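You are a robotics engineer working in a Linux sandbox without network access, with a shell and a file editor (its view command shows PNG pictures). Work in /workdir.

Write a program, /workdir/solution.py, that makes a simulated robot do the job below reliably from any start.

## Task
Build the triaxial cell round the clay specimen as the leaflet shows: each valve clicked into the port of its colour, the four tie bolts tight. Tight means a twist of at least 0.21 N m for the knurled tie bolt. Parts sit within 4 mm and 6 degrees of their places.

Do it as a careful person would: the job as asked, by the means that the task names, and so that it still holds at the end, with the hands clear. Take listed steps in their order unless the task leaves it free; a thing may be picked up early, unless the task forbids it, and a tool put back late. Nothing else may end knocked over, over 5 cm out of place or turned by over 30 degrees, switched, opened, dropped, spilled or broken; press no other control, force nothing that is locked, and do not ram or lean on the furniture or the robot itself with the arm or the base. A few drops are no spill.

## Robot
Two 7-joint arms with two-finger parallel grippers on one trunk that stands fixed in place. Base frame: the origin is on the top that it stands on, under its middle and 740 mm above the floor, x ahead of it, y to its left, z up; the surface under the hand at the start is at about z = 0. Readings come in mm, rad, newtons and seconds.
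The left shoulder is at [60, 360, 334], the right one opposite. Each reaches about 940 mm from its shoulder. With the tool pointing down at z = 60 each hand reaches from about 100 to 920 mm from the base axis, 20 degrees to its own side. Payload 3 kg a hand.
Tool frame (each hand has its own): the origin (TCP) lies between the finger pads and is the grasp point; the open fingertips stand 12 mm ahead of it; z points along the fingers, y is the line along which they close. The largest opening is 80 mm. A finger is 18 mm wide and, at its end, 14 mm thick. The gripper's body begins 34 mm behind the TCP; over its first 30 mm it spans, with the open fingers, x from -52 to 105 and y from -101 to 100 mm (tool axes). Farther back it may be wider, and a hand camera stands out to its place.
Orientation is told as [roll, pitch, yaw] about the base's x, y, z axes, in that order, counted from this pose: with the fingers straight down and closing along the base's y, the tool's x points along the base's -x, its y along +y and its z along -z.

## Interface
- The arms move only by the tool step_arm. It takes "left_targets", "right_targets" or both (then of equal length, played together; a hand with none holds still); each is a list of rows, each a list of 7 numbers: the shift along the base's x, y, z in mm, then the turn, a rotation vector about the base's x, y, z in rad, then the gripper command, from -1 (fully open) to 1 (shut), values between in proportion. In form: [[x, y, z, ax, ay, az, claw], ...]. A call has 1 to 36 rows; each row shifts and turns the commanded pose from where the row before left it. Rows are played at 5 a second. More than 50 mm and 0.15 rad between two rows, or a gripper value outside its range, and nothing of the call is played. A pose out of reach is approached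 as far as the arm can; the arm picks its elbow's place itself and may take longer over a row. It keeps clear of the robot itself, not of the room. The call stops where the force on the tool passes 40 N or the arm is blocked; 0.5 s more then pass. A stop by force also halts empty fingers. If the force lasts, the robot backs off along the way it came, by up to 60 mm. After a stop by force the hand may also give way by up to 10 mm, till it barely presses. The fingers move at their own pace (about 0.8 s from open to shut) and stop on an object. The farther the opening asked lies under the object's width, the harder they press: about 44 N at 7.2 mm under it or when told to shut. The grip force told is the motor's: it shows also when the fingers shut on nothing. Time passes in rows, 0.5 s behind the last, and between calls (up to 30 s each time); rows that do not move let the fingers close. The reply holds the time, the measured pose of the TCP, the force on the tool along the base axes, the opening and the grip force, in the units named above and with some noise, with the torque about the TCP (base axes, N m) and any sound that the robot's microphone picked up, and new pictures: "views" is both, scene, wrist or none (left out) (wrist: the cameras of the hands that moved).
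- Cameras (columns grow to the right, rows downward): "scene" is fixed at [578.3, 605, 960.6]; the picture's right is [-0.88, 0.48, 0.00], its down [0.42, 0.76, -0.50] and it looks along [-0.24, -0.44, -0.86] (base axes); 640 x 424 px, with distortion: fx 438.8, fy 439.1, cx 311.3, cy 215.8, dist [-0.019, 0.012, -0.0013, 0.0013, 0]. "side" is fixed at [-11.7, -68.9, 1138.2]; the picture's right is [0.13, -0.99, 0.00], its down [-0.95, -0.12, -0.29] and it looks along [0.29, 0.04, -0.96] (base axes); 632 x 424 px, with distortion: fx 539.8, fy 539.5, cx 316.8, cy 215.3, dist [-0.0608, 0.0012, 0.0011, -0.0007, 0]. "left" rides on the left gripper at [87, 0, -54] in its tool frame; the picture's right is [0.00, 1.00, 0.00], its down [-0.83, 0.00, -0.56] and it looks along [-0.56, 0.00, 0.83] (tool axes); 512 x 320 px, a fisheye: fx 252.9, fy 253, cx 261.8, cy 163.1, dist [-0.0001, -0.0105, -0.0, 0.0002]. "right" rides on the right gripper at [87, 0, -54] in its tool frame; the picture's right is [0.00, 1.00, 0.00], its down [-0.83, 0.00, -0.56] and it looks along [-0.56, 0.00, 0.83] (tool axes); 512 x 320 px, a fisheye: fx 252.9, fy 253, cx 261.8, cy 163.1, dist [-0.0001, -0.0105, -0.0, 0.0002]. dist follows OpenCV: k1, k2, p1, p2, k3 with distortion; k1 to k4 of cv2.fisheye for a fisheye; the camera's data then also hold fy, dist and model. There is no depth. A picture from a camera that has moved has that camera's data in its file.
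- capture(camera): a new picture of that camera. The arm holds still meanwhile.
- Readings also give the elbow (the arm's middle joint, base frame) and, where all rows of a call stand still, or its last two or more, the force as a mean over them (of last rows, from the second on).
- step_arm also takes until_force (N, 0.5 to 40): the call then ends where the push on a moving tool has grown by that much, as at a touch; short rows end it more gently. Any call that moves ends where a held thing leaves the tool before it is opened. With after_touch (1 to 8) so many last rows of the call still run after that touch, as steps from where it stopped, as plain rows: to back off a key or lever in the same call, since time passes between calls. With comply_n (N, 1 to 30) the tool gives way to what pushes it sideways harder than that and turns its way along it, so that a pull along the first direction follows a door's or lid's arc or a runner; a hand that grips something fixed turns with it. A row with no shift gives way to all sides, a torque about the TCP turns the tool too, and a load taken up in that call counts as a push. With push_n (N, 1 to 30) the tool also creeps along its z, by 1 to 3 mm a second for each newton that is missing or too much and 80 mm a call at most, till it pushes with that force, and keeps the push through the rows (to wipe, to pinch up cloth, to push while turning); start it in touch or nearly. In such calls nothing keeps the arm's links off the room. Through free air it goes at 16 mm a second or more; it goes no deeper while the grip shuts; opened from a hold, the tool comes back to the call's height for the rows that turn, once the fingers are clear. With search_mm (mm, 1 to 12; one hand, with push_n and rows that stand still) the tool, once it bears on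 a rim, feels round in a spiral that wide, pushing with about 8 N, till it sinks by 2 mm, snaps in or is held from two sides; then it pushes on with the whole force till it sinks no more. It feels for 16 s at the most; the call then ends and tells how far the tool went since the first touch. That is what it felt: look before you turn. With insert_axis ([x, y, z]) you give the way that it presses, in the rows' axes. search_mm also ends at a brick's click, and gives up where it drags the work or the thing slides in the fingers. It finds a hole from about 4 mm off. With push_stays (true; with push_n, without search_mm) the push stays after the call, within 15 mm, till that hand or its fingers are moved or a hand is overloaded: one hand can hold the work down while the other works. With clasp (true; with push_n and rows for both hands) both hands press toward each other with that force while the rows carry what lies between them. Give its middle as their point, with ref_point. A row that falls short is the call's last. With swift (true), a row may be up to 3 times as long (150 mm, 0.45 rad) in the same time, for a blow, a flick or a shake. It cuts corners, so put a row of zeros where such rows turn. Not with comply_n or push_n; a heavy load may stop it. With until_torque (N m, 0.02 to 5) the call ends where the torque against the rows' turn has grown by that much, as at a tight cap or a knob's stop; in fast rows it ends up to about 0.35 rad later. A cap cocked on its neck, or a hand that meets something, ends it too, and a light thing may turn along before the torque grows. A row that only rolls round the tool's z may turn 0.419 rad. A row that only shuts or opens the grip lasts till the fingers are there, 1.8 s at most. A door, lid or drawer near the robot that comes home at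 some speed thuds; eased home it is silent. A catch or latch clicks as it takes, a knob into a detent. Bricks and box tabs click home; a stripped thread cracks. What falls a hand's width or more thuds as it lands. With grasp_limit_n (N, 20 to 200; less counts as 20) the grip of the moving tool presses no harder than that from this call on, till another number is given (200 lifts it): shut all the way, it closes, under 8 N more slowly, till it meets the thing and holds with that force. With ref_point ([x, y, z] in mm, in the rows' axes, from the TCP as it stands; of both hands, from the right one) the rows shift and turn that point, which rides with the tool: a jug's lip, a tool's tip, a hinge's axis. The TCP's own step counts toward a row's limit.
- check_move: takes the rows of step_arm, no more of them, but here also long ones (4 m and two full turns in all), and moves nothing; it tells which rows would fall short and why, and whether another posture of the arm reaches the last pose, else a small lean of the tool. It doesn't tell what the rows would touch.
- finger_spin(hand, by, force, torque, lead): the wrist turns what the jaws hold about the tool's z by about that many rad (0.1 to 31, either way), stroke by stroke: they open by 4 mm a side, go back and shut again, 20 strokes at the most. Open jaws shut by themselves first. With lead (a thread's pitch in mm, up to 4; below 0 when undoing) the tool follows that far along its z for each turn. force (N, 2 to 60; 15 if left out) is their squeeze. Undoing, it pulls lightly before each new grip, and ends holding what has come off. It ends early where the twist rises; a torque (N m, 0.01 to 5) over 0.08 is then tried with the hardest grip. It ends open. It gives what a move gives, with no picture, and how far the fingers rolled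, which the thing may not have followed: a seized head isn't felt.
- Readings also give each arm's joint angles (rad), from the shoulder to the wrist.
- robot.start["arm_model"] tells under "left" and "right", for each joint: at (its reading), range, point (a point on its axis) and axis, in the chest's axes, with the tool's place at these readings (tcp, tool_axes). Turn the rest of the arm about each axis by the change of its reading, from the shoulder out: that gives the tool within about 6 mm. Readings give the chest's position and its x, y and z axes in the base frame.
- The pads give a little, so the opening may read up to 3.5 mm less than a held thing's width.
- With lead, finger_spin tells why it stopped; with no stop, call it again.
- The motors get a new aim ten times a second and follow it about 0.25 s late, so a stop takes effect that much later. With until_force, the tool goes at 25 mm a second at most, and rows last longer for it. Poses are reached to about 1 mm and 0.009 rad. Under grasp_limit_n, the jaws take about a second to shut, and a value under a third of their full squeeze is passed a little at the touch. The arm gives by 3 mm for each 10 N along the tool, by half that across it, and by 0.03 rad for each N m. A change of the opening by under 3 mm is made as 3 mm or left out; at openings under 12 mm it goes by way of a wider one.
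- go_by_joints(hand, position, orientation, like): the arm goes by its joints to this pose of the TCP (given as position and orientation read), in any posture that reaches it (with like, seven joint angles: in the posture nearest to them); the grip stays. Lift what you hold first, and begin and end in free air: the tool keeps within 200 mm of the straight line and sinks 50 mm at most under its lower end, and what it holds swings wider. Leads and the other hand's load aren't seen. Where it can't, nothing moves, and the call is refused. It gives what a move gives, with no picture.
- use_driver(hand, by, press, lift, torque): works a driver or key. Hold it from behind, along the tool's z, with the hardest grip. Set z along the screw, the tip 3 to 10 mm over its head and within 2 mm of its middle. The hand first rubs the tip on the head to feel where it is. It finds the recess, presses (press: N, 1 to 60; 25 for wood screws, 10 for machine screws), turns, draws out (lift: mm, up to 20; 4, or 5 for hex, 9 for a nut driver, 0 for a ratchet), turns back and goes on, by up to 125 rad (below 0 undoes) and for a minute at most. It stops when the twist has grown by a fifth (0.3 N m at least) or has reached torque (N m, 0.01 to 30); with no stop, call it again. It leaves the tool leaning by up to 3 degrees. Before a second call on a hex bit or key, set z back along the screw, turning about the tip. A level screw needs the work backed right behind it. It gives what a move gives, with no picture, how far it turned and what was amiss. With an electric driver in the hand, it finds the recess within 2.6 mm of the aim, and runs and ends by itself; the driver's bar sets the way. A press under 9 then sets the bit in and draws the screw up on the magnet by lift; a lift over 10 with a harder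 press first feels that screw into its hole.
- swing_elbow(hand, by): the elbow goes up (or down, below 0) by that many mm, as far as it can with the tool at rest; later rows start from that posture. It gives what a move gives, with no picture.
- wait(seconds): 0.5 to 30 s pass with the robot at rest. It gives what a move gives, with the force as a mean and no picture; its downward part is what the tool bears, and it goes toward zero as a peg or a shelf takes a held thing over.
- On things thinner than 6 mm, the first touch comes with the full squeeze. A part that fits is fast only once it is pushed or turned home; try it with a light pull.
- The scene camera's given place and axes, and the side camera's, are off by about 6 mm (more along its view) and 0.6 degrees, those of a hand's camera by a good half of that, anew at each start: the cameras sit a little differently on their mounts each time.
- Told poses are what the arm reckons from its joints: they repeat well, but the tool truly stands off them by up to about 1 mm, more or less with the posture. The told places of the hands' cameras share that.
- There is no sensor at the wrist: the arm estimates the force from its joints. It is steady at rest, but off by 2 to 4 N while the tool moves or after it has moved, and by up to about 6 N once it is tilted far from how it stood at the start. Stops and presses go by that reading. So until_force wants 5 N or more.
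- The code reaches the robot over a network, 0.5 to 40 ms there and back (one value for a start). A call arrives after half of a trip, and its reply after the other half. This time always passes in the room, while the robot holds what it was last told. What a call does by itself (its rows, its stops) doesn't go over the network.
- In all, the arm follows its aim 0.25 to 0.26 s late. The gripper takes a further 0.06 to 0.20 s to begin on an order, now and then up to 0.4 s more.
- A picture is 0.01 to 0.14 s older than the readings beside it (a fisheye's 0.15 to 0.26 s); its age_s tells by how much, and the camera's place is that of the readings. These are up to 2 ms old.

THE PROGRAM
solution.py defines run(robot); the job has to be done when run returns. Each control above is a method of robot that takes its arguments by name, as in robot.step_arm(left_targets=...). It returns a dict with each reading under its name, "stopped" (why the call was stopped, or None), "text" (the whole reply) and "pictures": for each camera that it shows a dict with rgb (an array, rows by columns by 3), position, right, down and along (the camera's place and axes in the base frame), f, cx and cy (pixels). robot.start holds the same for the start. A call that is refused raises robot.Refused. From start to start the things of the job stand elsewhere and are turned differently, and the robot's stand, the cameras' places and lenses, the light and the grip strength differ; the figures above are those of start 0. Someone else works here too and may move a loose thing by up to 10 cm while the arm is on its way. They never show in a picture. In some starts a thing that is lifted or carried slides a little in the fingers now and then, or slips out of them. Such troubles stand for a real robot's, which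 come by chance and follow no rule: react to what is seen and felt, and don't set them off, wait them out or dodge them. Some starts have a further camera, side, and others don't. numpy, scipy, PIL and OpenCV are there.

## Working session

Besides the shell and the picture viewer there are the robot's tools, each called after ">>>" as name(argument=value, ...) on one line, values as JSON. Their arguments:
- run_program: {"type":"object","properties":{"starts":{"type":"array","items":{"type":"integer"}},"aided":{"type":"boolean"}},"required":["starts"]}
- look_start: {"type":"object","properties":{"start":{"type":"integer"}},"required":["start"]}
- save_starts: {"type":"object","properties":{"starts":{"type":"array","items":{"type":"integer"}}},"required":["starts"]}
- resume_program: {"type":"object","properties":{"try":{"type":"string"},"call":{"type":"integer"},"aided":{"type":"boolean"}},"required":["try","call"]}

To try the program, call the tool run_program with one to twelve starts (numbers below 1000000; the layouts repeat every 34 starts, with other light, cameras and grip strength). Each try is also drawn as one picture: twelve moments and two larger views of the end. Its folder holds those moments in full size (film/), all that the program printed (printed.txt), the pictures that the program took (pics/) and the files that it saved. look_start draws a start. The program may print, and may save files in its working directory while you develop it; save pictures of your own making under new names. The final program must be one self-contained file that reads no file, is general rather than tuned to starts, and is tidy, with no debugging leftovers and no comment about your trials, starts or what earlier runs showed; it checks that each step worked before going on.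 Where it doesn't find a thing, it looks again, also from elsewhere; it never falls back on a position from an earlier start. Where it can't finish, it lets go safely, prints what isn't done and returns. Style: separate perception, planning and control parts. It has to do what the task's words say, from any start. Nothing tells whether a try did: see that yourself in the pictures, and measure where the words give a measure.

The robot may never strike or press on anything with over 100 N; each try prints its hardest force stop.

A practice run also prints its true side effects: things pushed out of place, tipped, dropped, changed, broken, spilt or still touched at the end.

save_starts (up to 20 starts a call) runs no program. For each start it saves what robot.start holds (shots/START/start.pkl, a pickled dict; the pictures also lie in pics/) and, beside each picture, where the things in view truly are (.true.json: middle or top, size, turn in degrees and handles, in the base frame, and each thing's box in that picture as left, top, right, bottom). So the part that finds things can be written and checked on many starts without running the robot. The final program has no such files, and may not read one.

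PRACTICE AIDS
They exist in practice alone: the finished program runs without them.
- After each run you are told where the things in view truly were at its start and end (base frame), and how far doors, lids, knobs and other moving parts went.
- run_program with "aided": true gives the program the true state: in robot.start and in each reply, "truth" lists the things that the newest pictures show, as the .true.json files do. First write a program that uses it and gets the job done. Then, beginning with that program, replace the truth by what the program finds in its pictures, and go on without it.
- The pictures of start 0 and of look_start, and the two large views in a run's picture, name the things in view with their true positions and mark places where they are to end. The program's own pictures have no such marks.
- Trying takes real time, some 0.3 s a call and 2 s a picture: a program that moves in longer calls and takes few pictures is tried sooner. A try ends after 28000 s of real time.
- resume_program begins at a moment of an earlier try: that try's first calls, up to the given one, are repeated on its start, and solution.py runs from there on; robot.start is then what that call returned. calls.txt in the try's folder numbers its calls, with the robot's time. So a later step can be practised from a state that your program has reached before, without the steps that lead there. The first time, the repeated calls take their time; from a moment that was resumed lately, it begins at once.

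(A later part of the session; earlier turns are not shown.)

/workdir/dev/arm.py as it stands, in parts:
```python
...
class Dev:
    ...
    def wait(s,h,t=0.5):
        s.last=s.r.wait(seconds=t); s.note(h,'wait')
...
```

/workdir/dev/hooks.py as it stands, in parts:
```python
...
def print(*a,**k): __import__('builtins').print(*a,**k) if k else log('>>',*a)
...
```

```bash
cd /workdir; cat src/g_moves.py dev/hooks.py tmp/x.py tmp/r.py tmp/glides.py build.sh dev/edit.py
```

```text
# ============================================================================
# Planning: where a hand may go to look, to grasp and to put down
# ============================================================================

YAWS = np.radians(np.arange(-180, 180, 15))
SURVEY_POINTS = [(470, 60), (130, 110), (250, 260), (480, 290), (480, 540), (230, 550)]


def standing(cost, pose):
    return Option(cost, [pose, pose], None)


def parking_options(side):
    return [standing(abs(yaw - 1), Pose.tool(vec(260, side * 740, 430), side * yaw)) for yaw in (1.0, 0.7, 1.3)]


def viewing_options(eye, point, distance, yaw=0.0, insist=0.3):
    """Tool poses that aim the hand's camera at a point, best of all from straight above."""
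    options = []
    for turned, tilt, farther in itertools.product(YAWS[::2], (0.6, 0.45, 0.3), (0, 50, 120)):
        sight = Pose.tool(point, yaw + turned, tilt).R @ eye.mount([0, 0, distance + farther])
        cost = 3 * (0.6 - tilt) + insist * abs(turned) + farther / 200
        options.append(standing(cost, Pose.tool(point - sight, yaw + turned, tilt)))
    return options


def hovering_options(point, height, yaw):
    """Upright tool poses straight above a point, near that height and yaw."""
    return [standing(4 * abs(turned) + higher / 30, Pose.tool(vec(point[:2], height + higher), yaw + turned))
            for turned in (0, 0.3, -0.3, 0.6, -0.6) for higher in (0, 30, 60, 100, 150)]


# height and offset place the TCP on the part; width is what the jaws then read.
Grip = namedtuple("Grip", "height offset opening force width release lean")
GRIPS = {
    "valve": Grip(45, 0, 32, 200, 19, 28, 0.0),
    "ring": Grip(13, 43, 22, 30, 6.8, 16, 0.0),
    "stone": Grip(13, 0, 52, 30, 36.5, 46, 0.0),
    "specimen": Grip(62, 0, 52, 20, 37.8, 48, 0.5),
    "cap": Grip(16, 0, 52, 30, 37.2, 48, 0.4),
    "chamber": Grip(134, 43, 22, 200, 7, 16, 0.3),
    "plate": Grip(35, 0, 48, 200, 32, 44, 0.3),
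    "bolt": Grip(184, 0, 42, 200, 27.5, 38, 0.3),
    "piston": Grip(106, 0, 28, 200, 12, 22, 0.3),
    "anvil": Grip(16, 0, 40, 30, 25.6, 36, 0.4),
}
# A part that lies or stands on its head is held low, so that the other hand can take its top.
LOW_GRIPS = {
    "valve": Grip(19, 0, 28, 200, 15, 28, 0.0),
    "specimen": Grip(32, 0, 52, 20, 37.8, 48, 0.0),
    "cap": Grip(3, 0, 52, 30, 37.2, 48, 0.0),
    "bolt": Grip(125, 0, 22, 200, 7.5, 20, 0.0),
    "piston": Grip(58, 0, 26, 200, 11.5, 24, 0.0),
    "anvil": Grip(3, 0, 40, 30, 25.6, 36, 0.0),
}
HOVER = 60.0


def from_above(cost, tool, lift=HOVER, note=None):
    return Option(cost, [tool, tool.shifted(lift * EZ)], note)


def grasps(name, pose):
    """The ways to grasp a part, whether it stands, lies or stands on its head."""
    kind, upness = kind_of(name), pose.axis[2]
    if upness > 0.8:
        return upright_grasps(pose, GRIPS[kind])
    if kind not in LOW_GRIPS:
        return []
    grip = LOW_GRIPS[kind]
    if upness < -0.8:
        return upright_grasps(pose, grip._replace(height=grip.height - 4))
    point = pose(grip.height * EZ) + 5 * EZ
    point[2] = max(point[2], 13.5)
    return [from_above(5 * abs(askew) + 10 * abs(tilt), Pose.tool(point, bearing(pose.axis) + askew, tilt), note=grip)
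            for askew in (0, 0.2, -0.2) for tilt in (0, 0.15, -0.15)]


def upright_grasps(pose, grip):
    tilts = sorted({share * grip.lean for share in (-1, -0.5, 0, 0.5, 1)})
    lean = turn_onto(EZ, pose.axis * np.sign(pose.axis[2]))
    options = []
    for yaw, tilt, offset in itertools.product(YAWS, tilts, sorted({grip.offset, -grip.offset})):
        R = lean @ Pose.tool(pose.p, yaw, tilt).R
        options.append(from_above(8 * abs(tilt), Pose(pose(grip.height * EZ) + offset * R[:, 1], R), HOVER + 15, grip))
    return options


def pinches(pose):
    """Any grasps of a lying valve that will do for taking it out of a tight corner."""
    rim = [np.linspace([0, -r, z], [0, r, z], 21) for r, *ends in TURNED["valve"] for z in ends]
    rim += [np.linspace([0, s * r, a], [0, s * r, b], 21) for r, a, b in TURNED["valve"] for s in (1, -1)]
    rim = np.vstack(rim) @ [np.zeros(3), np.cross(EZ, pose.axis), pose.axis] + pose.p
    options = []
    for askew in np.radians(np.arange(0, 360, 10)):
        yaw = bearing(pose.axis) + askew
        x, y = rim @ heading(yaw), rim @ heading(yaw + np.pi / 2)
        for middle in np.arange(x.min() + 2, x.max(), 2.0):
            pad, swept = np.abs(x - middle) < 8, np.abs(x - middle) < 11
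            low, high = y[swept].min(), y[swept].max()
            first, second = x[pad & (y < y[pad].min() + 0.6)], x[pad & (y > y[pad].max() - 0.6)]
            skew = max(first.min() - second.max(), second.min() - first.max(), 0) / np.ptp(y[pad])
            off_side = abs(wrap(askew, np.pi))
            if (skew < 0.35 and np.ptp(y[pad]) > 40) or (off_side < 0.55 and np.ptp(y[pad]) > 14):
                point = middle * heading(yaw) + (low + high) / 2 * heading(yaw + np.pi / 2) + (pose(23.5 * EZ)[2] + 5) * EZ
                opening = 6 * np.ceil((high - low + 5) / 6)
                grip = Grip(dot(point - pose.p, pose.axis), 0, opening, 30, None, opening + 3, 0)
                cost = 5 * abs(wrap(askew, np.pi / 2)) + abs(middle - pose(26 * EZ) @ heading(yaw)) / 8
                options += [from_above(cost + 6 * abs(tilt), Pose.tool(point + 3 * abs(tilt) * EZ, yaw, tilt), HOVER, grip)
                            for tilt in (0, 0.35, -0.35, 0.7, -0.7)]
    return options


def lowest_point(solids):
    return min(s.pose.p[2] - np.abs(s.pose.R[2]) @ s.half - s.rounding * norm(s.pose.R[2, :2]) for s in solids)


def free_spots(room, tool, name, held, carried):
    """Ways to put a held part down on an open stretch of table, where it is easy to grasp again."""
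    if tool.axis[2] > -0.9:
        tool = Pose(tool.p, turn_onto(tool.axis, -EZ) @ tool.R)
    tool = tool.shifted(-min(lowest_point(solids_of({name: tool * held})) - 0.5, tool.p[2] - 13.5) * EZ)
    shifts = np.vstack([circle(distance, 0, 16) for distance in (25, 50, 80, 120, 170, 240)])
    twists = np.array([vec(shift, 0, 0, yaw) for shift in shifts for yaw in (0, 0.8, -0.8, 1.6, -1.6, 3.0)])
    tools = [tool.nudged(twist) for twist in twists]
    lying = abs((tool * held).axis[2]) < 0.8 and kind_of(name) in LOW_GRIPS
    retake = tool.inverse() * grasps(name, tool * held)[0].way[0] if lying else Pose()
    p, R = map(np.array, zip(*((t(retake.p), t.R @ retake.R) for t in tools)))
    load = load_spheres(name, held)
    clear = np.array([room.tool_gaps(t.p, t.R, load).min() for t in tools])
    cost = crowding(ease(room.tool_gaps(p, R, carried) - 6, carried[:, 3])) + np.maximum(35 - clear, 0) / 3
    cost += norm(twists[:, :3]) / 60 + np.abs(twists[:, 5]) / 2
    return [from_above(c, t) for c, gap, t in zip(cost, clear, tools)
            if np.isfinite(c) and gap > 8 and 90 < t.p[0] < 500 and abs(t.p[1]) < 420]


def closed_on(tool, pose, grip):
    """Where a part lies in the tool frame once the jaws have shut on it and squared it."""
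    held = tool.inverse() * pose
    point = held(grip.height * EZ)
    squared = turn_onto(held.axis, EY * np.sign(held.axis[1]) if abs(held.axis[1]) > 0.7 else unit(held.axis * [1, 0, 1]))
    point[1] = np.sign(point[1]) * grip.offset
    return Pose(point - squared @ held.axis * grip.height, squared @ held.R)


def aligned(tool, held, point, axis=EZ, square_to=None):
    """The pose near that tool pose which sets a held part on a point and along an axis.

    With square_to, its sides also come parallel to that yaw.
    """
    R = turn_onto(tool.R @ held.axis, axis) @ tool.R
    if square_to is not None:
        R = turn(EZ * wrap(square_to - bearing(R @ held.R[:, 0]), np.pi / 2)) @ R
    return Pose(point - R @ held.p, R)


def setting_options(held, point, lift, square_to=None):
    yaws = YAWS if square_to is None else YAWS[::6]
    return [from_above(0, aligned(Pose.tool(point, yaw), held, point, EZ, square_to), lift) for yaw in yaws]


def backed_off(tool, by=HOVER):
    return tool.shifted(-by * tool.axis)


def offering_options(held, height, side):
    """Ways for a hand on that side to hold a part out, top first, to the other hand."""
    options = []
    best_slope = np.clip(0.8 - 0.5 * np.arctan2(held.axis[2], -held.axis[0]), 0, 0.9)
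    for x, y, z, yaw, slope in itertools.product((330, 250, 410), (0, -80, 80), (300, 380, 460), (0, 0.5, -0.5), (0, -0.3)):
        tool = Pose.tool([x, y, z], yaw - side * np.pi / 2, -best_slope - slope)
        axis = tool.R @ -EX
        tool = aligned(tool, held, tool.p - height * axis, axis)
        cost = abs(x - 330) / 150 + abs(y) / 150 + (z - 300) / 60 + abs(yaw) + abs(slope)
        options.append(Option(cost, [tool, backed_off(tool)], None))
    return options


def taking_options(giver, part, grip):
    """Grasps, from its top, of a part that another tool holds low."""
    closing = unit(giver.R[:, 1] - part.axis * dot(giver.R[:, 1], part.axis))
    options = []
    for y, tilt in itertools.product((closing, -closing), (0, 0.2, -0.2, 0.4, -0.4)):
        tool = Pose(part(grip.height * EZ), turn(tilt * y) @ np.array([np.cross(y, -part.axis), y, -part.axis]).T)
        options.append(Option(3 - 3 * dot(tool.R[:, 0], giver.axis) + 15 * abs(tilt), [tool, backed_off(tool)], grip))
    return options


def swung(pose, pivot, point, by):
    """The pose turned about a pivot, so that a point which rides with it is shifted by that much."""
    R = turn_onto(point - pivot, point + by - pivot)
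    return Pose(pivot + R @ (pose.p - pivot), R @ pose.R)


def likeliest_spot(misses, spread, catch=1.0):
    """Where to try next for a hole that lies within spread (x, y) of nought and was missed at those spots."""
    spots = grid(*np.outer(spread, np.linspace(-4, 4, 33)), 0)[:, :2]
    belief = np.exp(-norm(spots / spread) ** 1.5)
    for miss in misses:
        belief *= 0.03 + ramp(norm(spots - miss), 0.6 * catch, 1.4 * catch)
    return spots[(ramp(cdist(spots, spots), 1.4 * catch, 0.6 * catch) @ belief).argmax()]


Stroke = namedtuple("Stroke", "angle opening")


def winding_options(head, angles):
    """Ways to come down on a bolt's head and to turn it by strokes."""
    options = []
    for yaw, angle in itertools.product(YAWS[::2], angles):
        way = [Pose.tool(head, yaw - share * angle) for share in (1, 2 / 3, 1 / 3, 0)] + [Pose.tool(head + 45 * EZ, yaw)]
        options.append(Option(1.5 * (max(angles) - angle), way, Stroke(angle, GRIPS["bolt"].release)))
    return options


# ---- development hooks (not part of the final file) ----
import pickle,time,re,traceback,sys
np.set_printoptions(precision=2,suppress=True,linewidth=170)
LOG=open('log.txt','w'); SHOTS=[]; G={}
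def log(*a):
    print(f"[{G['rig'].reply.get('clock',0):6.1f}]" if 'rig' in G else '',*a,file=LOG,flush=True)
def print(*a,**k): __import__('builtins').print(*a,**k) if k else log('>>',*a)
_look=Rig.look
def _look2(s,arm):
    cap=s.robot.capture; box={}
    class P:
        def __getattr__(_,k): return getattr(real,k)
        def capture(_,**k): box['r']=cap(**k); return box['r']
    real=s.robot; s.robot=P()
    try: v=_look(s,arm)
    finally: s.robot=real
    r=box['r']; v.truth=r.get('truth'); v.index=len(SHOTS)
    SHOTS.append(dict(cam=arm.hand,tag=sys._getframe(1).f_code.co_name,pic=r['pictures'][arm.hand],truth=r.get('truth'),state={k:x for k,x in s.reply.items() if k not in('pictures','text','arm_model','truth')},
       things={n:(p.p,p.R) for n,p in s.things.items()},loads={h:(a.load,a.held.p,a.held.R) for h,a in s.arms.items() if a.load},corr=(arm.eye.correction.p,arm.eye.correction.R),white=arm.eye.white,calibrated=arm.eye.calibrated))
    return v
Rig.look=_look2
_rinit=Rig.__init__
def _rinit2(s,robot): _rinit(s,robot); G['rig']=s
Rig.__init__=_rinit2
def dump(robot):
    pickle.dump(SHOTS,open('shots.pkl','wb')); pickle.dump({k:v for k,v in G.get('start',robot.start).items() if k!='pictures'},open('start.pkl','wb'))
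    rig=G['rig']; pickle.dump(dict(things={n:(p.p,p.R) for n,p in rig.things.items()},eyes={h:(a.eye.correction.p,a.eye.correction.R,a.eye.white) for h,a in rig.arms.items()}),open('end.pkl','wb'))
_run=run
def run(robot):
    t=time.time()
    try: _run(robot)
    except Exception: log(traceback.format_exc())
    try:
        T={}
        for cam in('scene','side','left','right'):
            try: r=robot.capture(camera=cam)
            except Exception: continue
            for t in r.get('truth') or []: T[t['name'],tuple(t['centre'])]=t
        pickle.dump(list(T.values()),open('truth_end.pkl','wb'))
    finally: log('real',round(time.time()-t),'cpu',round(time.process_time())); dump(robot)
NAMES={'cell base':'base','porous stone':'stone','clay specimen':'specimen','specimen top cap':'cap','seal ring':'ring','clear chamber':'chamber','top plate':'plate','loading piston':'piston','piston anvil':'anvil','knurled tie bolt':'bolt',**{f'{c} valve':f'valve {c}' for c in COLOURS}}
def terr(n,pose,T):
    if not T: return ''
    k=n if n in NAMES.values() else kind_of(n)
    mid=vec(0,-24,22) if n=='base' else vec(0,0,23) if n=='plate' else vec(0,0,TURNED[kind_of(n)][-1][2]/2) if kind_of(n) in TURNED else vec(0,0,0)
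    c=[(pose(mid)-t['centre'],t) for t in T if NAMES.get(t['name'])==k]
    if not c: return 'no truth'
    e,t=min(c,key=lambda x:norm(x[0]))
    return f"err {e.round(1)} tilt {np.degrees(angle_between(pose.axis,EZ)):.1f}/{t['tilt']}"+(f" yaw {np.degrees(wrap(pose.yaw-np.radians(t['yaw']),np.pi/2)):.1f}" if n in('base','plate') else '')
def extra(l):
    s=' | '.join(x for x in l['text'].split('\n') if x.strip() and not x.startswith(('left_','right_','chest','clock','left joints','right joints')))
    return re.sub(r'stops so far: [^|]*','',s).replace('stopped in row','@').replace("the force on the tool changed by as much as was asked; the commanded pose now lies on the row's line, as far along as the tool got",'touch')[:300]
def state(a):
    l=a.rig.reply; h=a.hand
    return f"{h[0].upper()} p={l[h+'_position']} F={l[h+'_wrist_force']} Tz={l[h+'_ft_torque'][2]} w={l[h+'_width']} g={l[h+'_gripper_force']}"
_call=Arm.call
def _call2(s,control,**k):
    try: r=_call(s,control,**k)
    except Trouble as t: log('   refused',t); raise
    e=extra(r).strip(' |')
    if e or any(x in k for x in('until_force','until_torque','push_n','grasp_limit_n')): log('   ',control,{a:b for a,b in k.items() if not a.endswith('targets') and a not in('like','position','orientation','hand')},state(s),e)
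    return r
Arm.call=_call2
def traced(cls,name,after=None):
    f=getattr(cls,name)
    def g(s,*a,**k):
        if not after: log('==',name,*[x for x in a if isinstance(x,(str,int,float))])
        r=f(s,*a,**k)
        if after: log('  ',name,after(s,r,*a,**k))
        return r
    g.title=name; setattr(cls,name,g)
_measure=measure
def measure(views,name,guess,*a,**k):
    r=_measure(views,name,guess,*a,**k); who=sys._getframe(1).f_code.co_name
    if who not in('find','calibrate','measure_held','measure_around'): log('   measure',who,name,f'#{views[0].index} q{r.quality:.2f} n{r.seen} moved',(r.pose.p-guess.p).round(1),terr(name,r.pose,views[0].truth))
    return r
_ma=measure_around
def measure_around(views,name,guess):
    r=_ma(views,name,guess)
    if len(views)<12: log('   around',name,f'#{views[0].index} q{r.quality:.2f} n{r.seen} moved',(r.pose.p-guess.p).round(1),terr(name,r.pose,views[0].truth))
    return r
_mh=measure_held
def measure_held(view,name,held):
    r=_mh(view,name,held); log('   held',name,f'#{view.index} q{r.quality:.2f} n{r.seen} moved',held.twist_to(r.pose)*vec(1,1,1,57,57,57),terr(name,view.tool*r.pose,view.truth),'before',terr(name,view.tool*held,view.truth)); return r
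_find=find
def find(views,name,*a,**k):
    r=_find(views,name,*a,**k)
    if len(views)<12 or r is None: log('   find',name,r and r.p,r and terr(name,r,views[0].truth))
    return r
traced(Workshop,'calibrate',lambda s,f,arm:f"{arm.hand} q{f.quality:.2f} {f.pose.p} {np.degrees(f.pose.yaw):.2f} {arm.eye.correction.p} {np.degrees(rotvec_of(arm.eye.correction.R))}")
traced(Workshop,'best_for_either',lambda s,p,*a,**k: p and f"{p.hand} cost {p.cost:.1f} own {p.option.cost:.1f}")
# snapshots for resuming
SNAPS=[]
def freeze(x):
    if isinstance(x,Pose): return ('Pose',x.p,x.R)
    if isinstance(x,(Grip,WayOut)): return (type(x).__name__,*map(freeze,x))
    if isinstance(x,dict): return {k:freeze(v) for k,v in x.items()}
    if isinstance(x,list): return [freeze(v) for v in x]
    return x
def thaw(x):
    if isinstance(x,tuple) and x and isinstance(x[0],str): return globals()[x[0]](*map(thaw,x[1:]))
    if isinstance(x,dict): return {k:thaw(v) for k,v in x.items()}
    if isinstance(x,list): return [thaw(v) for v in x]
    return x
def snapshot(j,title):
    SNAPS.append(freeze(dict(clock=j.rig.reply.get('clock',0),title=title,things=j.things,job={k:v for k,v in vars(j).items() if k not in('rig','things','arms')},
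      arms={a.hand:dict(arm={k:v for k,v in vars(a).items() if k not in('rig','robot','chain','eye','hand')},eye=dict(vars(a.eye),mounts=a.eye.mounts[-3:])) for a in j.arms})))
    pickle.dump(SNAPS,open('snaps.pkl','wb'))
def restore(j,s):
    s=thaw(s); j.things.update(s['things']); vars(j).update(s['job'])
    for a in j.arms: vars(a).update(s['arms'][a.hand]['arm']); vars(a.eye).update(s['arms'][a.hand]['eye'])
_persist=Builder.persist
def _persist2(j,step,*a,**k):
    snapshot(j,' '.join([getattr(step,'title',step.__name__),*map(str,a)])); return _persist(j,step,*a,**k)
Builder.persist=_persist2
class Resumed:
    def __init__(s,robot,d):
        s._r=robot; s.start={**pickle.load(open(d+'/start.pkl','rb')),**robot.start,'pictures':{}}
    def __getattr__(s,k): return getattr(s._r,k)
def resume(pattern,clock,first,prepare=None):
    global _run
    import glob
    d=sorted(glob.glob('/workdir/runs/'+pattern))[-1]
    def go(robot):
        j=Builder(Resumed(robot,d)); G['start']=j.rig.robot.start
        if prepare: prepare(j,d)
        else: restore(j,[s for s in pickle.load(open(d+'/snaps.pkl','rb')) if abs(s['clock']-clock)<0.06][-1])
        if callable(first): return first(j)
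        steps=j.steps(); steps=steps[[t for t,_ in steps].index(first):]
        for t,s in steps: s()
        log('all done'); j.stand_back()
    _run=go
class Budget(Exception): pass
LIMIT=dict(clock=2900,real=5400); T0=time.time()
_call3=Arm.call
def _call4(s,control,**k):
    if s.rig.reply.get('clock',0)>LIMIT['clock'] or time.time()-T0>LIMIT['real']: raise Budget('out of budget')
    return _call3(s,control,**k)
Arm.call=_call4
traced(Workshop,'calibrate',lambda s,f,arm:f"{arm.hand} q{f.quality:.2f} {f.pose.p} {np.degrees(f.pose.yaw):.2f} {arm.eye.correction.p} {np.degrees(rotvec_of(arm.eye.correction.R))}")
traced(Workshop,'best_for_either',lambda s,p,o,n: (n,p and f"{p.hand} cost {p.cost:.1f} own {p.option.cost:.1f}"))
for n in('fit_valve','set_aside','stack','hand_over','insert_bolt','run_down','draw_tight','fit_piston','fit_anvil','seek','recover'): traced(Builder,n)
traced(Builder,'draw_tight',lambda s,r,*a,**k:f'angle {r:.2f} z {s.things[a[0]].p[2]:.1f} '+str([(t['centre'],t['yaw']) for t in s.rig.reply.get('truth') or [] if t['name'].startswith('knur')]))
traced(Builder,'lower',lambda s,r,arm,tool,*a,**k:f'short {r:.1f} end off {(arm.pose(arm.held.p)-tool(arm.held.p)).round(1)} end {arm.pose(arm.held.p).round(1)}')
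traced(Builder,'dab',lambda s,r,*a,**k:f'in at {r}')
traced(Arm,'is_held_down',lambda s,r:r)
traced(Arm,'wind',lambda a,r,*x:f'{r[0]:.2f} {r[1]} '+str([(t['centre'][2],t['yaw']) for t in a.rig.reply.get('truth') or [] if t['name'].startswith('knur')]))
Arm.log_state=lambda a,*x: log('    state',state(a),np.round(x,2),[(t['centre'],t['yaw']) for t in a.rig.reply.get('truth') or [] if t['name'].startswith('knur')] or '')

_sink=Builder.sink
def _sink2(s,n,by):
    if sys._getframe(1).f_code.co_name=='sound': log('    sound moves',n,round(by,1))
    _sink(s,n,by)
Builder.sink=_sink2
traced(Builder,'sound',lambda s,r,arm,n,tool:f'{n} z {s.things[n].p[2]:.1f} felt {arm.pose.p[2]-8-203:.1f}')
traced(Builder,'inspect',lambda s,r,n,view,*a:f'{n} ok')
resume('023_start28',917.4,'tightening')
_glide=Arm.glide
def _glide2(s,pose,*a,**k):
    b=s.pose.twist_to(pose); _glide(s,pose,*a,**k); e=s.held.p if s.load else np.zeros(3)
    log('      glide',sys._getframe(1).f_code.co_name,(b*vec(1,1,1,1e3,1e3,1e3)).round(1),'->',(s.pose.twist_to(pose)*vec(1,1,1,1e3,1e3,1e3)).round(1),'end',(pose(e)-s.pose(e)).round(1))
Arm.glide=_glide2
#!/bin/bash
# usage: build.sh [extra files...]  (no arguments: the final file)
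cd /workdir; cat src/*.py "$@" > solution.py; python3 -m py_compile solution.py && wc -l solution.py
def sub(f,a,b,n=1):
    f='/workdir/'+f; s=open(f).read(); assert s.count(a)>=1,(f,a); assert n==0 or s.count(a)==n,(f,a,s.count(a)); open(f,'w').write(s.replace(a,b))
```

```bash
cd /workdir; ls runs | tail -12; for s in 1 2 3 46 5 6 7 8; do echo "--- $s"; grep -n -B4 "did not arrive" runs/026_start$s/log.txt | cut -c1-260 | head -14; done
```

```text
022_start46
023_start28
024_start28
025_start28
026_start1
026_start2
026_start3
026_start46
026_start5
026_start6
026_start7
026_start8
--- 1
18-[ 210.2]    around valve red #28 q0.83 n129 moved [ 0.8 -1.1  0. ] err [-0.5 -0.1  0.3] tilt 85.0/85
19-[ 216.0]     step_arm {'until_force': 9} R p=[148.4, 129.8, 14.0] F=[0.1, -1.1, -0.4] Tz=-0.2 w=27.6 g=0.0 
20-[ 217.6]     step_arm {'grasp_limit_n': 200} R p=[149.5, 128.4, 14.0] F=[-0.2, -0.9, -0.2] Tz=-0.22 w=14.8 g=32.6 
21-[ 219.0]     step_arm {} R p=[149.6, 128.5, 73.7] F=[0.6, -0.3, -1.8] Tz=-0.26 w=0.0 g=24.9 @ 4 (right hand): the held thing left the tool; the commanded pose is now the measured one
22:[ 219.0] >> Trouble: the right hand did not arrive: stopped in row 4 (right hand): the held thing left the tool; the commanded pose is now the measured one.
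--
46-[ 303.3]     step_arm {'until_force': 6.0} R p=[355.0, 109.5, 64.2] F=[-0.7, -1.2, 2.9] Tz=0.03 w=19.0 g=32.1 
47-[ 303.3]    lower short 1.4 end off [1.1 0.2 1.4] end [355.  109.4  19.6]
48-[ 303.3]    dab in at [1.06 0.15 0.  ]
49-[ 308.3]     step_arm {} R p=[355.8, 109.7, 56.9] F=[-1.6, -2.1, 14.3] Tz=0.1 w=19.0 g=31.7 heard: snap
50:[ 311.3] >> Trouble: the right hand did not arrive: out of reach.
--- 2
86-[ 368.5]    around valve blue #44 q0.75 n129 moved [-0.1  0.4  0. ] err [-0.2  0.6  0.3] tilt 85.0/84
87-[ 371.4]     step_arm {'until_force': 9} R p=[485.8, -246.8, 14.2] F=[0.8, 0.4, 0.2] Tz=-0.09 w=27.6 g=0.1 
88-[ 374.6]     step_arm {'grasp_limit_n': 200} R p=[486.1, -246.9, 13.8] F=[0.0, 0.7, -0.6] Tz=-0.14 w=14.6 g=37.5 
89-[ 375.8]     step_arm {} R p=[485.2, -247.5, 68.2] F=[-0.3, 1.0, -1.4] Tz=-0.2 w=0.0 g=29.1 @ 4 (right hand): the held thing left the tool; the commanded pose is now the measured one
90:[ 375.8] >> Trouble: the right hand did not arrive: stopped in row 4 (right hand): the held thing left the tool; the commanded pose is now the measured one.
--
113-[ 447.3]     step_arm {'until_force': 6.0} L p=[263.0, 56.3, 65.5] F=[-0.3, 1.3, 5.5] Tz=0.27 w=18.3 g=37.9 
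114-[ 447.3]    lower short 1.8 end off [ 0.1 -0.   1.9] end [262.6  55.6  20.1]
115-[ 447.3]    dab in at [ 0.07 -0.02 -0.  ]
116-[ 452.4]     step_arm {} L p=[262.8, 55.6, 57.5] F=[2.2, 0.4, 18.5] Tz=0.41 w=18.3 g=38.0 heard: snap
117:[ 454.9] >> Trouble: the left hand did not arrive: out of reach.
--- 3
70-[ 340.1]    best_for_either left cost 3.0 own 2.1
71-[ 340.1]    best_for_either ('valve blue', 'left cost 3.0 own 2.1')
72-[ 358.9]    around valve blue #42 q0.61 n122 moved [0.9 1.  0. ] err [1.  0.1 0.3] tilt 85.0/85
73-[ 360.7]     step_arm {} L p=[161.5, -249.5, 73.6] F=[0.5, 0.9, -0.3] Tz=0.09 w=30.4 g=0.1 left hand out of reach, approached as far as the arm can: row 1 (row 1: the arm would meet the robot's body; short by 10.0 mm and 0.0 rad)
74:[ 360.7] >> Trouble: the left hand did not arrive: out of reach.
--
80-[ 363.4]    best_for_either ('valve blue', 'right cost 5.5 own 1.5')
81-[ 379.2]    refused go_by_joints was refused: it found no way there; nothing moved
82-[ 380.1]    refused go_by_joints was refused: it found no way there; nothing moved
83-[ 380.8]     step_arm {} R p=[185.5, -243.0, 91.5] F=[0.3, 1.8, 0.4] Tz=-0.07 w=28.4 g=0.0 right hand out of reach, approached as far as the arm can: row 1 (row 1: the arm would meet the robot's body; short by 18.0 mm and 0.07 rad)
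84:[ 380.8] >> Trouble: the right hand did not arrive: out of reach.
--
89-[ 382.9]    best_for_either left cost 3.9 own 2.1
90-[ 382.9]    best_for_either ('valve blue', 'left cost 3.9 own 2.1')
--- 46
65-[ 293.1]    refused go_by_joints was refused: it found no way there; nothing moved
66-[ 293.1]    refused go_by_joints was refused: it found no way there; nothing moved
67-[ 293.1]    refused go_by_joints was refused: it found no way there; nothing moved
68-[ 293.8]     step_arm {} R p=[204.8, -369.4, 83.5] F=[1.4, 0.1, 0.9] Tz=-0.12 w=53.7 g=0.0 right hand out of reach, approached as far as the arm can: row 1 (row 1: the arm would meet the robot's body; short by 9.0 mm and 0.035 rad)
69:[ 293.8] >> Trouble: the right hand did not arrive: out of reach.
--- 5
70-[ 370.3]     step_arm {'until_force': 6.0} R p=[249.8, 101.9, 64.8] F=[-0.3, -1.4, 5.0] Tz=0.09 w=18.6 g=32.4 
71-[ 370.3]    lower short 1.9 end off [-0.7 -0.2  1.9] end [250.3 101.9  20.1]
72-[ 370.3]    dab in at [-0.65 -0.25  0.  ]
73-[ 374.7]     step_arm {} R p=[250.4, 102.5, 58.2] F=[1.4, -1.2, 12.8] Tz=-0.04 w=18.6 g=32.0 heard: snap
74:[ 377.1] >> Trouble: the right hand did not arrive: out of reach.
--- 6
59-[ 311.0]     step_arm {'until_force': 6.0} R p=[363.8, 88.5, 64.0] F=[0.2, 1.1, 3.4] Tz=0.26 w=18.7 g=34.8 
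60-[ 311.0]    lower short 1.0 end off [0.1 0.6 1. ] end [362.4  88.4  19.2]
61-[ 311.0]    dab in at [0.09 0.55 0.  ]
62-[ 315.9]     step_arm {} R p=[363.7, 88.6, 56.2] F=[0.3, -0.3, 12.4] Tz=-0.1 w=18.7 g=34.6 heard: snap
63:[ 318.3] >> Trouble: the right hand did not arrive: out of reach.
--- 7
59-[ 309.4]     step_arm {'until_force': 6.0} R p=[355.5, 86.3, 64.8] F=[0.0, -1.4, 3.6] Tz=0.14 w=18.5 g=43.9 
60-[ 309.4]    lower short 1.1 end off [ 0.9 -0.4  1.1] end [355.3  86.8  19.3]
61-[ 309.4]    dab in at [ 0.92 -0.39  0.  ]
62-[ 314.4]     step_arm {} R p=[355.6, 86.9, 57.4] F=[1.3, -2.0, 13.9] Tz=0.08 w=18.5 g=44.2 heard: snap
63:[ 316.8] >> Trouble: the right hand did not arrive: out of reach.
--- 8
18-[ 207.6]    around valve blue #28 q0.76 n130 moved [-2.2 -0.6  0. ] err [-0.6  0.3  0.3] tilt 85.0/85
19-[ 211.3]     step_arm {'until_force': 9} L p=[188.7, -146.2, 14.0] F=[0.8, -1.2, 1.8] Tz=-0.02 w=27.5 g=0.1 
20-[ 212.9]     step_arm {'grasp_limit_n': 200} L p=[189.8, -145.8, 13.7] F=[0.7, -1.0, 2.0] Tz=-0.04 w=15.0 g=36.1 
21-[ 214.3]     step_arm {} L p=[189.7, -145.8, 72.7] F=[0.1, -2.1, 1.1] Tz=-0.19 w=0.0 g=28.3 @ 4 (left hand): the held thing left the tool; the commanded pose is now the measured one
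22:[ 214.3] >> Trouble: the left hand did not arrive: stopped in row 4 (left hand): the held thing left the tool; the commanded pose is now the measured one.
--
73-[ 357.5]     step_arm {'until_force': 6.0} L p=[366.2, -216.5, 64.8] F=[0.0, -1.0, 1.5] Tz=-0.11 w=18.4 g=36.1 
74-[ 357.5]    lower short 1.6 end off [ 0.1 -0.5  1.6] end [ 366.5 -216.    19.8]
75-[ 357.5]    dab in at [ 0.12 -0.53  0.  ]
76-[ 362.6]     step_arm {} L p=[366.3, -216.5, 56.9] F=[0.6, 2.0, 12.2] Tz=-0.12 w=18.4 g=35.9 heard: snap
77:[ 365.1] >> Trouble: the left hand did not arrive: out of reach.
```

```bash
cd /workdir; ls runs/026_start5 | head -20; grep -n -E " 37[0-9]\.[0-9]" runs/026_start5/calls.txt | cut -c1-300 | head -20; sed -n 70,85p runs/026_start5/log.txt | cut -c1-250
```

```text
calls.txt
film
film.png
log.txt
pics
printed.txt
snaps.pkl
solution.py
truth_end.pkl
239:239 370.3 s step_arm
240:240 371.0 s step_arm
241:241 371.7 s step_arm
242:242 372.5 s step_arm
243:243 373.2 s step_arm
244:244 373.9 s step_arm
245:245 374.7 s step_arm
246:246 376.0 s step_arm
247:247 377.1 s step_arm
248:248 378.2 s wait
249:249 378.9 s step_arm
250:250 379.9 s wait
[ 370.3]     step_arm {'until_force': 6.0} R p=[249.8, 101.9, 64.8] F=[-0.3, -1.4, 5.0] Tz=0.09 w=18.6 g=32.4 
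[ 370.3]    lower short 1.9 end off [-0.7 -0.2  1.9] end [250.3 101.9  20.1]
[ 370.3]    dab in at [-0.65 -0.25  0.  ]
[ 374.7]     step_arm {} R p=[250.4, 102.5, 58.2] F=[1.4, -1.2, 12.8] Tz=-0.04 w=18.6 g=32.0 heard: snap
[ 377.1] >> Trouble: the right hand did not arrive: out of reach.
[ 377.1] == recover
[ 379.9] == fit_valve valve red
[ 379.9]    best_for_either right cost 0.2 own 0.0
[ 379.9]    best_for_either ('valve red', 'right cost 0.2 own 0.0')
[ 379.9]    best_for_either right cost 0.2 own 0.0
[ 379.9]    best_for_either ('valve red', 'right cost 0.2 own 0.0')
[ 383.8]    around valve red #43 q0.78 n82 moved [-1.5 -1.8  0. ] err [-1.4 -1.  -0.5] tilt 0.0/2
[ 387.6]     step_arm {'until_force': 9} R p=[248.8, 101.0, 56.6] F=[-0.3, 0.2, 1.1] Tz=-0.11 w=31.4 g=0.0 
[ 389.5]     step_arm {'grasp_limit_n': 200} R p=[249.6, 100.7, 57.7] F=[-0.1, 0.0, 0.6] Tz=-0.09 w=18.6 g=31.7 
[ 391.0]     step_arm {} R p=[249.6, 100.6, 131.6] F=[-0.4, -1.0, -0.6] Tz=-0.14 w=18.6 g=31.9 heard: pop
[ 393.0]    held valve red #44 q0.97 n74 moved [ 3.84  0.21  0.03 -0.02  2.8   0.  ] err [-0.7  0.3  1.5] tilt 2.8/3 before err [-2.2 -1.9  1.6] tilt 0.1/3
```

```bash
cd /workdir; cat > solution.py <<'E'
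import numpy as np
def show(t,r): print(t,r['clock'],r['right_position'],r['right_wrist_force'],r['right_width'],r['stopped'],[l for l in r['text'].splitlines() if not l.startswith(('left_','right_','chest','clock'))])
def run(robot):
    show('start',robot.start)
    c=1-2*28/80
    show('open',robot.step_arm(right_targets=[[0,0,0,0,0,0,c]]))
    show('up',robot.step_arm(right_targets=[[0,0,15,0,0,0,c]]*3))
    show('wait',robot.wait(seconds=0.5))
    show('up',robot.step_arm(right_targets=[[0,0,15,0,0,0,c]]*3))
    show('wait',robot.wait(seconds=0.5))
E
```

```text
(no output)
```

>>> resume_program(try="026_start5", call=245)

```text
start 5: the program ran to its end; ended at 380 s after 5 calls; force stops 0; side effects: none; picture: runs/027_start5/film.png
truly, at the start (base frame, mm): cell base middle [314.0, 40.0, 22.0], turned -95.0 degrees; porous stone middle [263.0, 315.0, 20.0], turned -81.0 degrees; porous stone middle [274.0, 246.0, 20.0], turned -81.0 degrees; clay specimen middle [141.0, 85.0, 38.0], turned -120.0 degrees; specimen top cap middle [548.0, 409.0, 11.0], turned 173.0 degrees; seal ring middle [249.0, 409.0, 20.0], turned -81.0 degrees; clear chamber middle [452.0, 335.0, 70.0], turned 107.0 degrees; top plate middle [430.0, -163.0, 23.0], turned 0.0 degrees; loading piston middle [238.0, -354.0, 64.0], turned -85.0 degrees; piston anvil middle [339.0, -109.0, 11.0], turned -30.0 degrees; red valve middle [212.0, -201.0, 9.0], turned 135.0 degrees; blue valve middle [496.0, 7.0, 9.0], turned 101.0 degrees; green valve middle [295.0, -166.0, 9.0], turned 25.0 degrees; yellow valve middle [165.0, -284.0, 9.0], turned -166.0 degrees; knurled tie bolt middle [288.0, -350.0, 102.0], turned -85.0 degrees; knurled tie bolt middle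 [338.0, -346.0, 102.0], turned -85.0 degrees
truly, at the end (base frame, mm): cell base middle [314.0, 40.0, 22.0], turned -95.0 degrees; porous stone middle [263.0, 315.0, 20.0], turned -81.0 degrees; porous stone middle [274.0, 246.0, 20.0], turned -81.0 degrees; clay specimen middle [141.0, 85.0, 38.0], turned -120.0 degrees; specimen top cap middle [548.0, 409.0, 11.0], turned 173.0 degrees; seal ring middle [249.0, 409.0, 20.0], turned -81.0 degrees; clear chamber middle [452.0, 335.0, 70.0], turned 107.0 degrees; top plate middle [430.0, -163.0, 23.0], turned 0.0 degrees; loading piston middle [238.0, -354.0, 64.0], turned -85.0 degrees; piston anvil middle [339.0, -109.0, 11.0], turned -30.0 degrees; red valve middle [251.0, 102.0, 36.0], turned -43.0 degrees; blue valve middle [248.0, 64.0, 35.0], turned -165.0 degrees; green valve middle [295.0, -166.0, 9.0], turned 25.0 degrees; yellow valve middle [165.0, -284.0, 9.0], turned -166.0 degrees; knurled tie bolt middle [288.0, -350.0, 102.0], turned -85.0 degrees; knurled tie bolt middle [338.0, -346.0, 102.0], turned -85.0 degrees
start 374.7 [250.5, 102.6, 58.1] [1.4, -1.2, 12.8] 18.6 None ["right joints allow a turn about the tool's z of: [5.76, -1.396]", 'heard: snap']
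open 376.0 [250.4, 102.5, 57.9] [-0.5, -0.4, 0.4] 28.5 None ["right joints allow a turn about the tool's z of: [5.76, -1.396]"]
up 377.1 [249.2, 100.6, 97.4] [-0.1, -0.4, 0.5] 28.5 None ["right joints allow a turn about the tool's z of: [5.76, -1.396]"]
wait 378.2 [249.2, 100.7, 97.0] [0.0, -0.4, 0.4] 28.5 None []
up 379.3 [249.2, 100.5, 142.5] [0.0, 0.8, -1.1] 28.5 None ["right joints allow a turn about the tool's z of: [5.236, -0.698]"]
wait 380.3 [249.1, 100.6, 142.3] [-0.2, 0.8, -1.2] 28.5 None []
```

```bash
cd /workdir; sed -n 66,130p runs/026_start3/log.txt | grep -v "best_for_either [lr]" | cut -c1-230; echo; grep -v refused runs/026_start46/log.txt | sed -n 52,75p | grep -v "best_for_either [lr]"| cut -c1-230; cat dev/offplan.py dev/truth.py dev/lib.py
```

```text
[ 340.1]    best_for_either ('valve blue', 'right cost 8.4 own 1.5')
[ 340.1] == fit_valve valve blue
[ 340.1]    best_for_either ('valve blue', 'right cost 8.4 own 1.5')
[ 340.1]    best_for_either ('valve blue', 'left cost 3.0 own 2.1')
[ 358.9]    around valve blue #42 q0.61 n122 moved [0.9 1.  0. ] err [1.  0.1 0.3] tilt 85.0/85
[ 360.7]     step_arm {} L p=[161.5, -249.5, 73.6] F=[0.5, 0.9, -0.3] Tz=0.09 w=30.4 g=0.1 left hand out of reach, approached as far as the arm can: row 1 (row 1: the arm would meet the robot's body; short by 10.0 mm and 0.0 rad)
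[ 360.7] >> Trouble: the left hand did not arrive: out of reach.
[ 360.7] == recover
[ 363.4] == fit_valve valve blue
[ 363.4]    best_for_either ('valve blue', 'right cost 5.5 own 1.5')
[ 363.4]    best_for_either ('valve blue', 'right cost 5.5 own 1.5')
[ 379.2]    refused go_by_joints was refused: it found no way there; nothing moved
[ 380.1]    refused go_by_joints was refused: it found no way there; nothing moved
[ 380.8]     step_arm {} R p=[185.5, -243.0, 91.5] F=[0.3, 1.8, 0.4] Tz=-0.07 w=28.4 g=0.0 right hand out of reach, approached as far as the arm can: row 1 (row 1: the arm would meet the robot's body; short by 18.0 mm and 0.07 rad
[ 380.8] >> Trouble: the right hand did not arrive: out of reach.
[ 380.8] == recover
[ 382.9] == fit_valve valve blue
[ 382.9]    best_for_either ('valve blue', 'right cost 7.2 own 1.5')
[ 382.9]    best_for_either ('valve blue', 'left cost 3.9 own 2.1')
[ 408.5]    around valve blue #43 q0.58 n122 moved [-0.4 -0.4  0. ] err [ 0.6 -0.2  0.3] tilt 85.0/85
[ 409.4]     step_arm {} L p=[162.6, -250.0, 74.1] F=[0.0, 1.0, 0.2] Tz=0.23 w=30.4 g=0.1 left hand out of reach, approached as far as the arm can: row 1 (row 1: the arm would meet the robot's body; short by 10.0 mm and 0.0 rad)
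[ 409.4] >> Trouble: the left hand did not arrive: out of reach.
[ 409.4] == recover
[ 412.1]    best_for_either None
[ 412.1]    best_for_either ('valve red', None)
[ 412.1]    best_for_either ('valve blue', 'right cost 6.5 own 1.5')
[ 412.1] == fit_valve valve red
[ 412.1]    best_for_either None
[ 412.1]    best_for_either ('valve red', None)
[ 412.1]    best_for_either ('valve red', 'left cost 1.4 own 0.2')
[ 421.8]    around valve red #44 q0.79 n135 moved [-0.5  1.6  0. ] err [-0.1 -0.1  0.3] tilt 85.0/85
[ 426.1]     step_arm {'until_force': 9} L p=[396.8, -349.4, 14.5] F=[0.1, 0.4, 0.1] Tz=0.15 w=53.5 g=0.1 
[ 427.3]     step_arm {'grasp_limit_n': 30} L p=[396.7, -349.4, 14.6] F=[-0.1, 0.3, 0.0] Tz=0.15 w=46.5 g=27.1 
[ 428.6] == set_aside
[ 437.1]     step_arm {'until_force': 6.0} L p=[323.2, -318.5, 16.0] F=[0.5, 1.4, -0.8] Tz=0.12 w=46.5 g=27.3 
[ 437.1]    lower short 0.3 end off [ 0.2 -0.3  0.3] end [ 330.9 -341.2   10.8]
[ 440.3]    around valve red #45 q0.63 n127 moved [-1.4 -1.1  0. ] err [ 0.1 -0.8  0.3] tilt 85.0/84
[ 440.3]    best_for_either ('valve red', 'left cost 2.9 own 0.0')
[ 440.3]    best_for_either ('valve red', 'left cost 2.9 own 0.0')
[ 453.7]    around valve red #46 q0.64 n134 moved [-1.2  0.1  0. ] err [-0.4 -0.5  0.3] tilt 85.0/84
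[ 458.2]     step_arm {'until_force': 9} L p=[323.5, -323.5, 13.1] F=[-0.2, 0.3, -1.1] Tz=0.09 w=29.4 g=0.1 
[ 460.8]     step_arm {'grasp_limit_n': 200} L p=[323.7, -323.7, 13.4] F=[-0.5, 0.7, -1.6] Tz=0.05 w=14.5 g=44.0 
[ 462.1] == hand_over
[ 463.1]    held valve red #47 q0.81 n61 moved [-0.35  0.    0.13 -0.   -0.53  0.  ] err [ 0.1 -0.1  0.2] tilt 84.4/85 before err [ 0.2 -0.4  0.1] tilt 84.9/85
[ 468.2]    held valve red #48 q0.69 n64 moved [ 0.14  0.07  0.4  -0.   -1.11  0.02] err [ 1.   0.2 -0.3] tilt 57.4/59 before err [ 0.9 -0.  -0.3] tilt 58.5/59
[ 474.8]    measure hand_over valve red #49 q0.84 n84 moved [-0.5 -0.2 -0.2] err [-0.1  0.3 -0.5] tilt 57.7/59
[ 477.5]     step_arm {'until_force': 9} R p=[330.3, 0.1, 299.8] F=[-1.1, 2.3, 1.5] Tz=-0.06 w=31.4 g=0.0 
[ 478.6]     step_arm {'grasp_limit_n': 200} R p=[330.2, 0.1, 299.7] F=[-1.9, 2.1, 1.7] Tz=-0.11 w=18.8 g=44.1 
[ 490.5]    held valve red #50 q0.97 n70 moved [-0.7  -0.02 -0.03  0.01 -0.39  0.  ] err [-0.7 -0.2  0.1] tilt 0.5/1 before err [-0.1 -0.2  0. ] tilt 0.2/1
[ 490.5]    around base #50 q0.98 n305 moved [ 0.1 -0.3  0. ] err [ 0.1  0.2 -0. ] tilt 0.0/0 yaw 0.2
[ 492.5]    held valve red #51 q0.97 n72 moved [ 0.15  0.05  0.    0.    0.2  -0.  ] err [-0.3  0.8 -0.1] tilt 0.1/1 before err [-0.3  0.8 -0.1] tilt 0.1/1
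[ 492.5]    around base #51 q0.94 n312 moved [-0.3  0.1  0. ] err [-0.2  0.3 -0. ] tilt 0.0/0 yaw 0.3
[ 496.3]     step_arm {'until_force': 6.0} R p=[299.2, -6.1, 64.5] F=[0.6, 2.0, 4.4] Tz=0.01 w=18.8 g=44.3 
[ 496.3]    lower short 1.4 end off [0.3 0.  1.4] end [298.8  -6.2  19.6]
[ 496.3]    dab in at [ 0.27  0.04 -0.  ]

[ 280.3] == fit_valve valve blue
[ 280.3]    best_for_either None
[ 280.3]    best_for_either ('valve blue', None)
[ 280.3]    best_for_either ('valve blue', 'right cost 5.5 own 2.4')
[ 293.8]     step_arm {} R p=[204.8, -369.4, 83.5] F=[1.4, 0.1, 0.9] Tz=-0.12 w=53.7 g=0.0 right hand out of reach, approached as far as the arm can: row 1 (row 1: the arm would meet the robot's body; short by 9.0 mm and 0.035 rad
[ 293.8] >> Trouble: the right hand did not arrive: out of reach.
[ 293.8] == recover
[ 295.8] == fit_valve valve blue
[ 295.8]    best_for_either None
[ 295.8]    best_for_either ('valve blue', None)
[ 295.8]    best_for_either ('valve blue', 'right cost 6.0 own 3.9')
[ 984.5] Traceback (most recent call last):
  File "solution.py", line 1608, in go_to_posture
    reply = self.call("go_by_joints", hand=self.hand, position=pose.p.tolist(),
                      orientation=Rotation.from_matrix(pose.R @ TOOL_DOWN).as_euler("xyz").tolist(),
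                      like=self.chain.to_ask_for(q).tolist())
  File "solution.py", line 2530, in _call4
    return _call3(s,control,**k)
  File "solution.py", line 2450, in _call2
    try: r=_call(s,control,**k)
           ~~~~~^^^^^^^^^^^^^^^
  File "solution.py", line 1531, in call
from off2 import *
class FakeRobot:
    class Refused(Exception): pass
    def __init__(s,r):
        s.start=dict(r.st); s.start['pictures']={h:next(x['pic'] for x in r.S if x['cam']==h) for h in r.chains}
def shop(r,things=None):
    j=Builder(FakeRobot(r)); j.things.update(things or r.things)
    for a in j.arms:
        a.eye=r.eyes[a.hand]
        j.parked[a.hand]=j.plans(a,parking_options(a.chain.side))[0].entry
    return j
def blockers(j,arm,tool,opening,without=()):
    car=arm.carried(opening,False); c=tool(car[:,:3]); out={}
    S={n:solids_of({n:p}) for n,p in j.things.items() if n not in without}; S['mast']=MAST; S['feet']=robot_solids(j.arms[0].chain)+robot_solids(j.arms[1].chain)
    for n,ss in S.items():
        g=np.min([s.distance(c)-car[:,3] for s in ss],0); k=g.argmin()
        if g[k]<8: out[n]=(round(g[k],1),car[k,:3].round().tolist())
    return out
def topview(j,size=1.0):
    im=np.full((int(760*size),int(1400*size),3),230,np.uint8)
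    f=lambda P:(np.c_[700-P[:,1],700-P[:,0]]*size).astype(np.int32)
    S=[(n,s) for n,p in j.things.items() for s in solids_of({n:p})]+[('',s) for s in MAST[:2]+robot_solids(j.arms[0].chain)+robot_solids(j.arms[1].chain)]
    for n,s in S:
        P=np.vstack([s.pose(c*s.half+circle(s.rounding,0,16)) for c in itertools.product((1,-1),repeat=3)])
        col={'valve red':(0,0,255),'valve blue':(255,0,0),'valve green':(0,160,0),'valve yellow':(0,190,220)}.get(n,(60,60,60))
        if n=='leaflet': P=j.things[n](grid((0,180),(-212,212),0))
        cv2.polylines(im,[cv2.convexHull(f(P))],True,col,1,cv2.LINE_AA)
    return im
if __name__=='__main__':
    import sys
    r=Run(sys.argv[1]); j=shop(r,r.view(28).things)
    for n in VALVES:
        o=grasps(n,j.things[n]); p=j.best_for_either(o,[n],28); print(n,p and (p.hand,round(p.cost,1)),blockers(j,j.arms[0],o[0].way[0],28,[n]))
    cv2.imwrite('/workdir/tmp/sheet.jpg',topview(j,0.8))
import json,glob,numpy as np
def truth(i):
    out={}
    for f in glob.glob(f'/workdir/shots/{i}/pics/*.true.json'):
        for t in json.load(open(f))['things']:
            key=(t['name'],tuple(t['centre']))
            out[key]=t
    return list(out.values())
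if __name__=='__main__':
    names=sorted({t['name'] for i in range(34) for t in truth(i)})
    print(names)
    for n in names:
        print('==',n)
        s=''
        for i in range(34):
            ts=[t for t in truth(i) if t['name']==n]
            s+=f"{i}:"+' '.join(f"({t['centre'][0]:.0f},{t['centre'][1]:.0f},{t['centre'][2]:.0f};{t['yaw']:.0f})" for t in ts)+'  '
        print(s)
        print({(tuple(t['size']),t['tilt']) for i in range(34) for t in truth(i) if t['name']==n}, {k for i in range(34) for t in truth(i) if t['name']==n for k in t})
import glob,os,pickle
_src=''.join(open(f).read() for f in sorted(glob.glob('/workdir/src/*.py')))
open('/workdir/tmp/joined.py','w').write(_src)
exec(compile(_src,'/workdir/tmp/joined.py','exec'),globals())
np.set_printoptions(precision=2,suppress=True,linewidth=170)
def load(i): return pickle.load(open(f'/workdir/shots/{i}/start.pkl','rb'))
```

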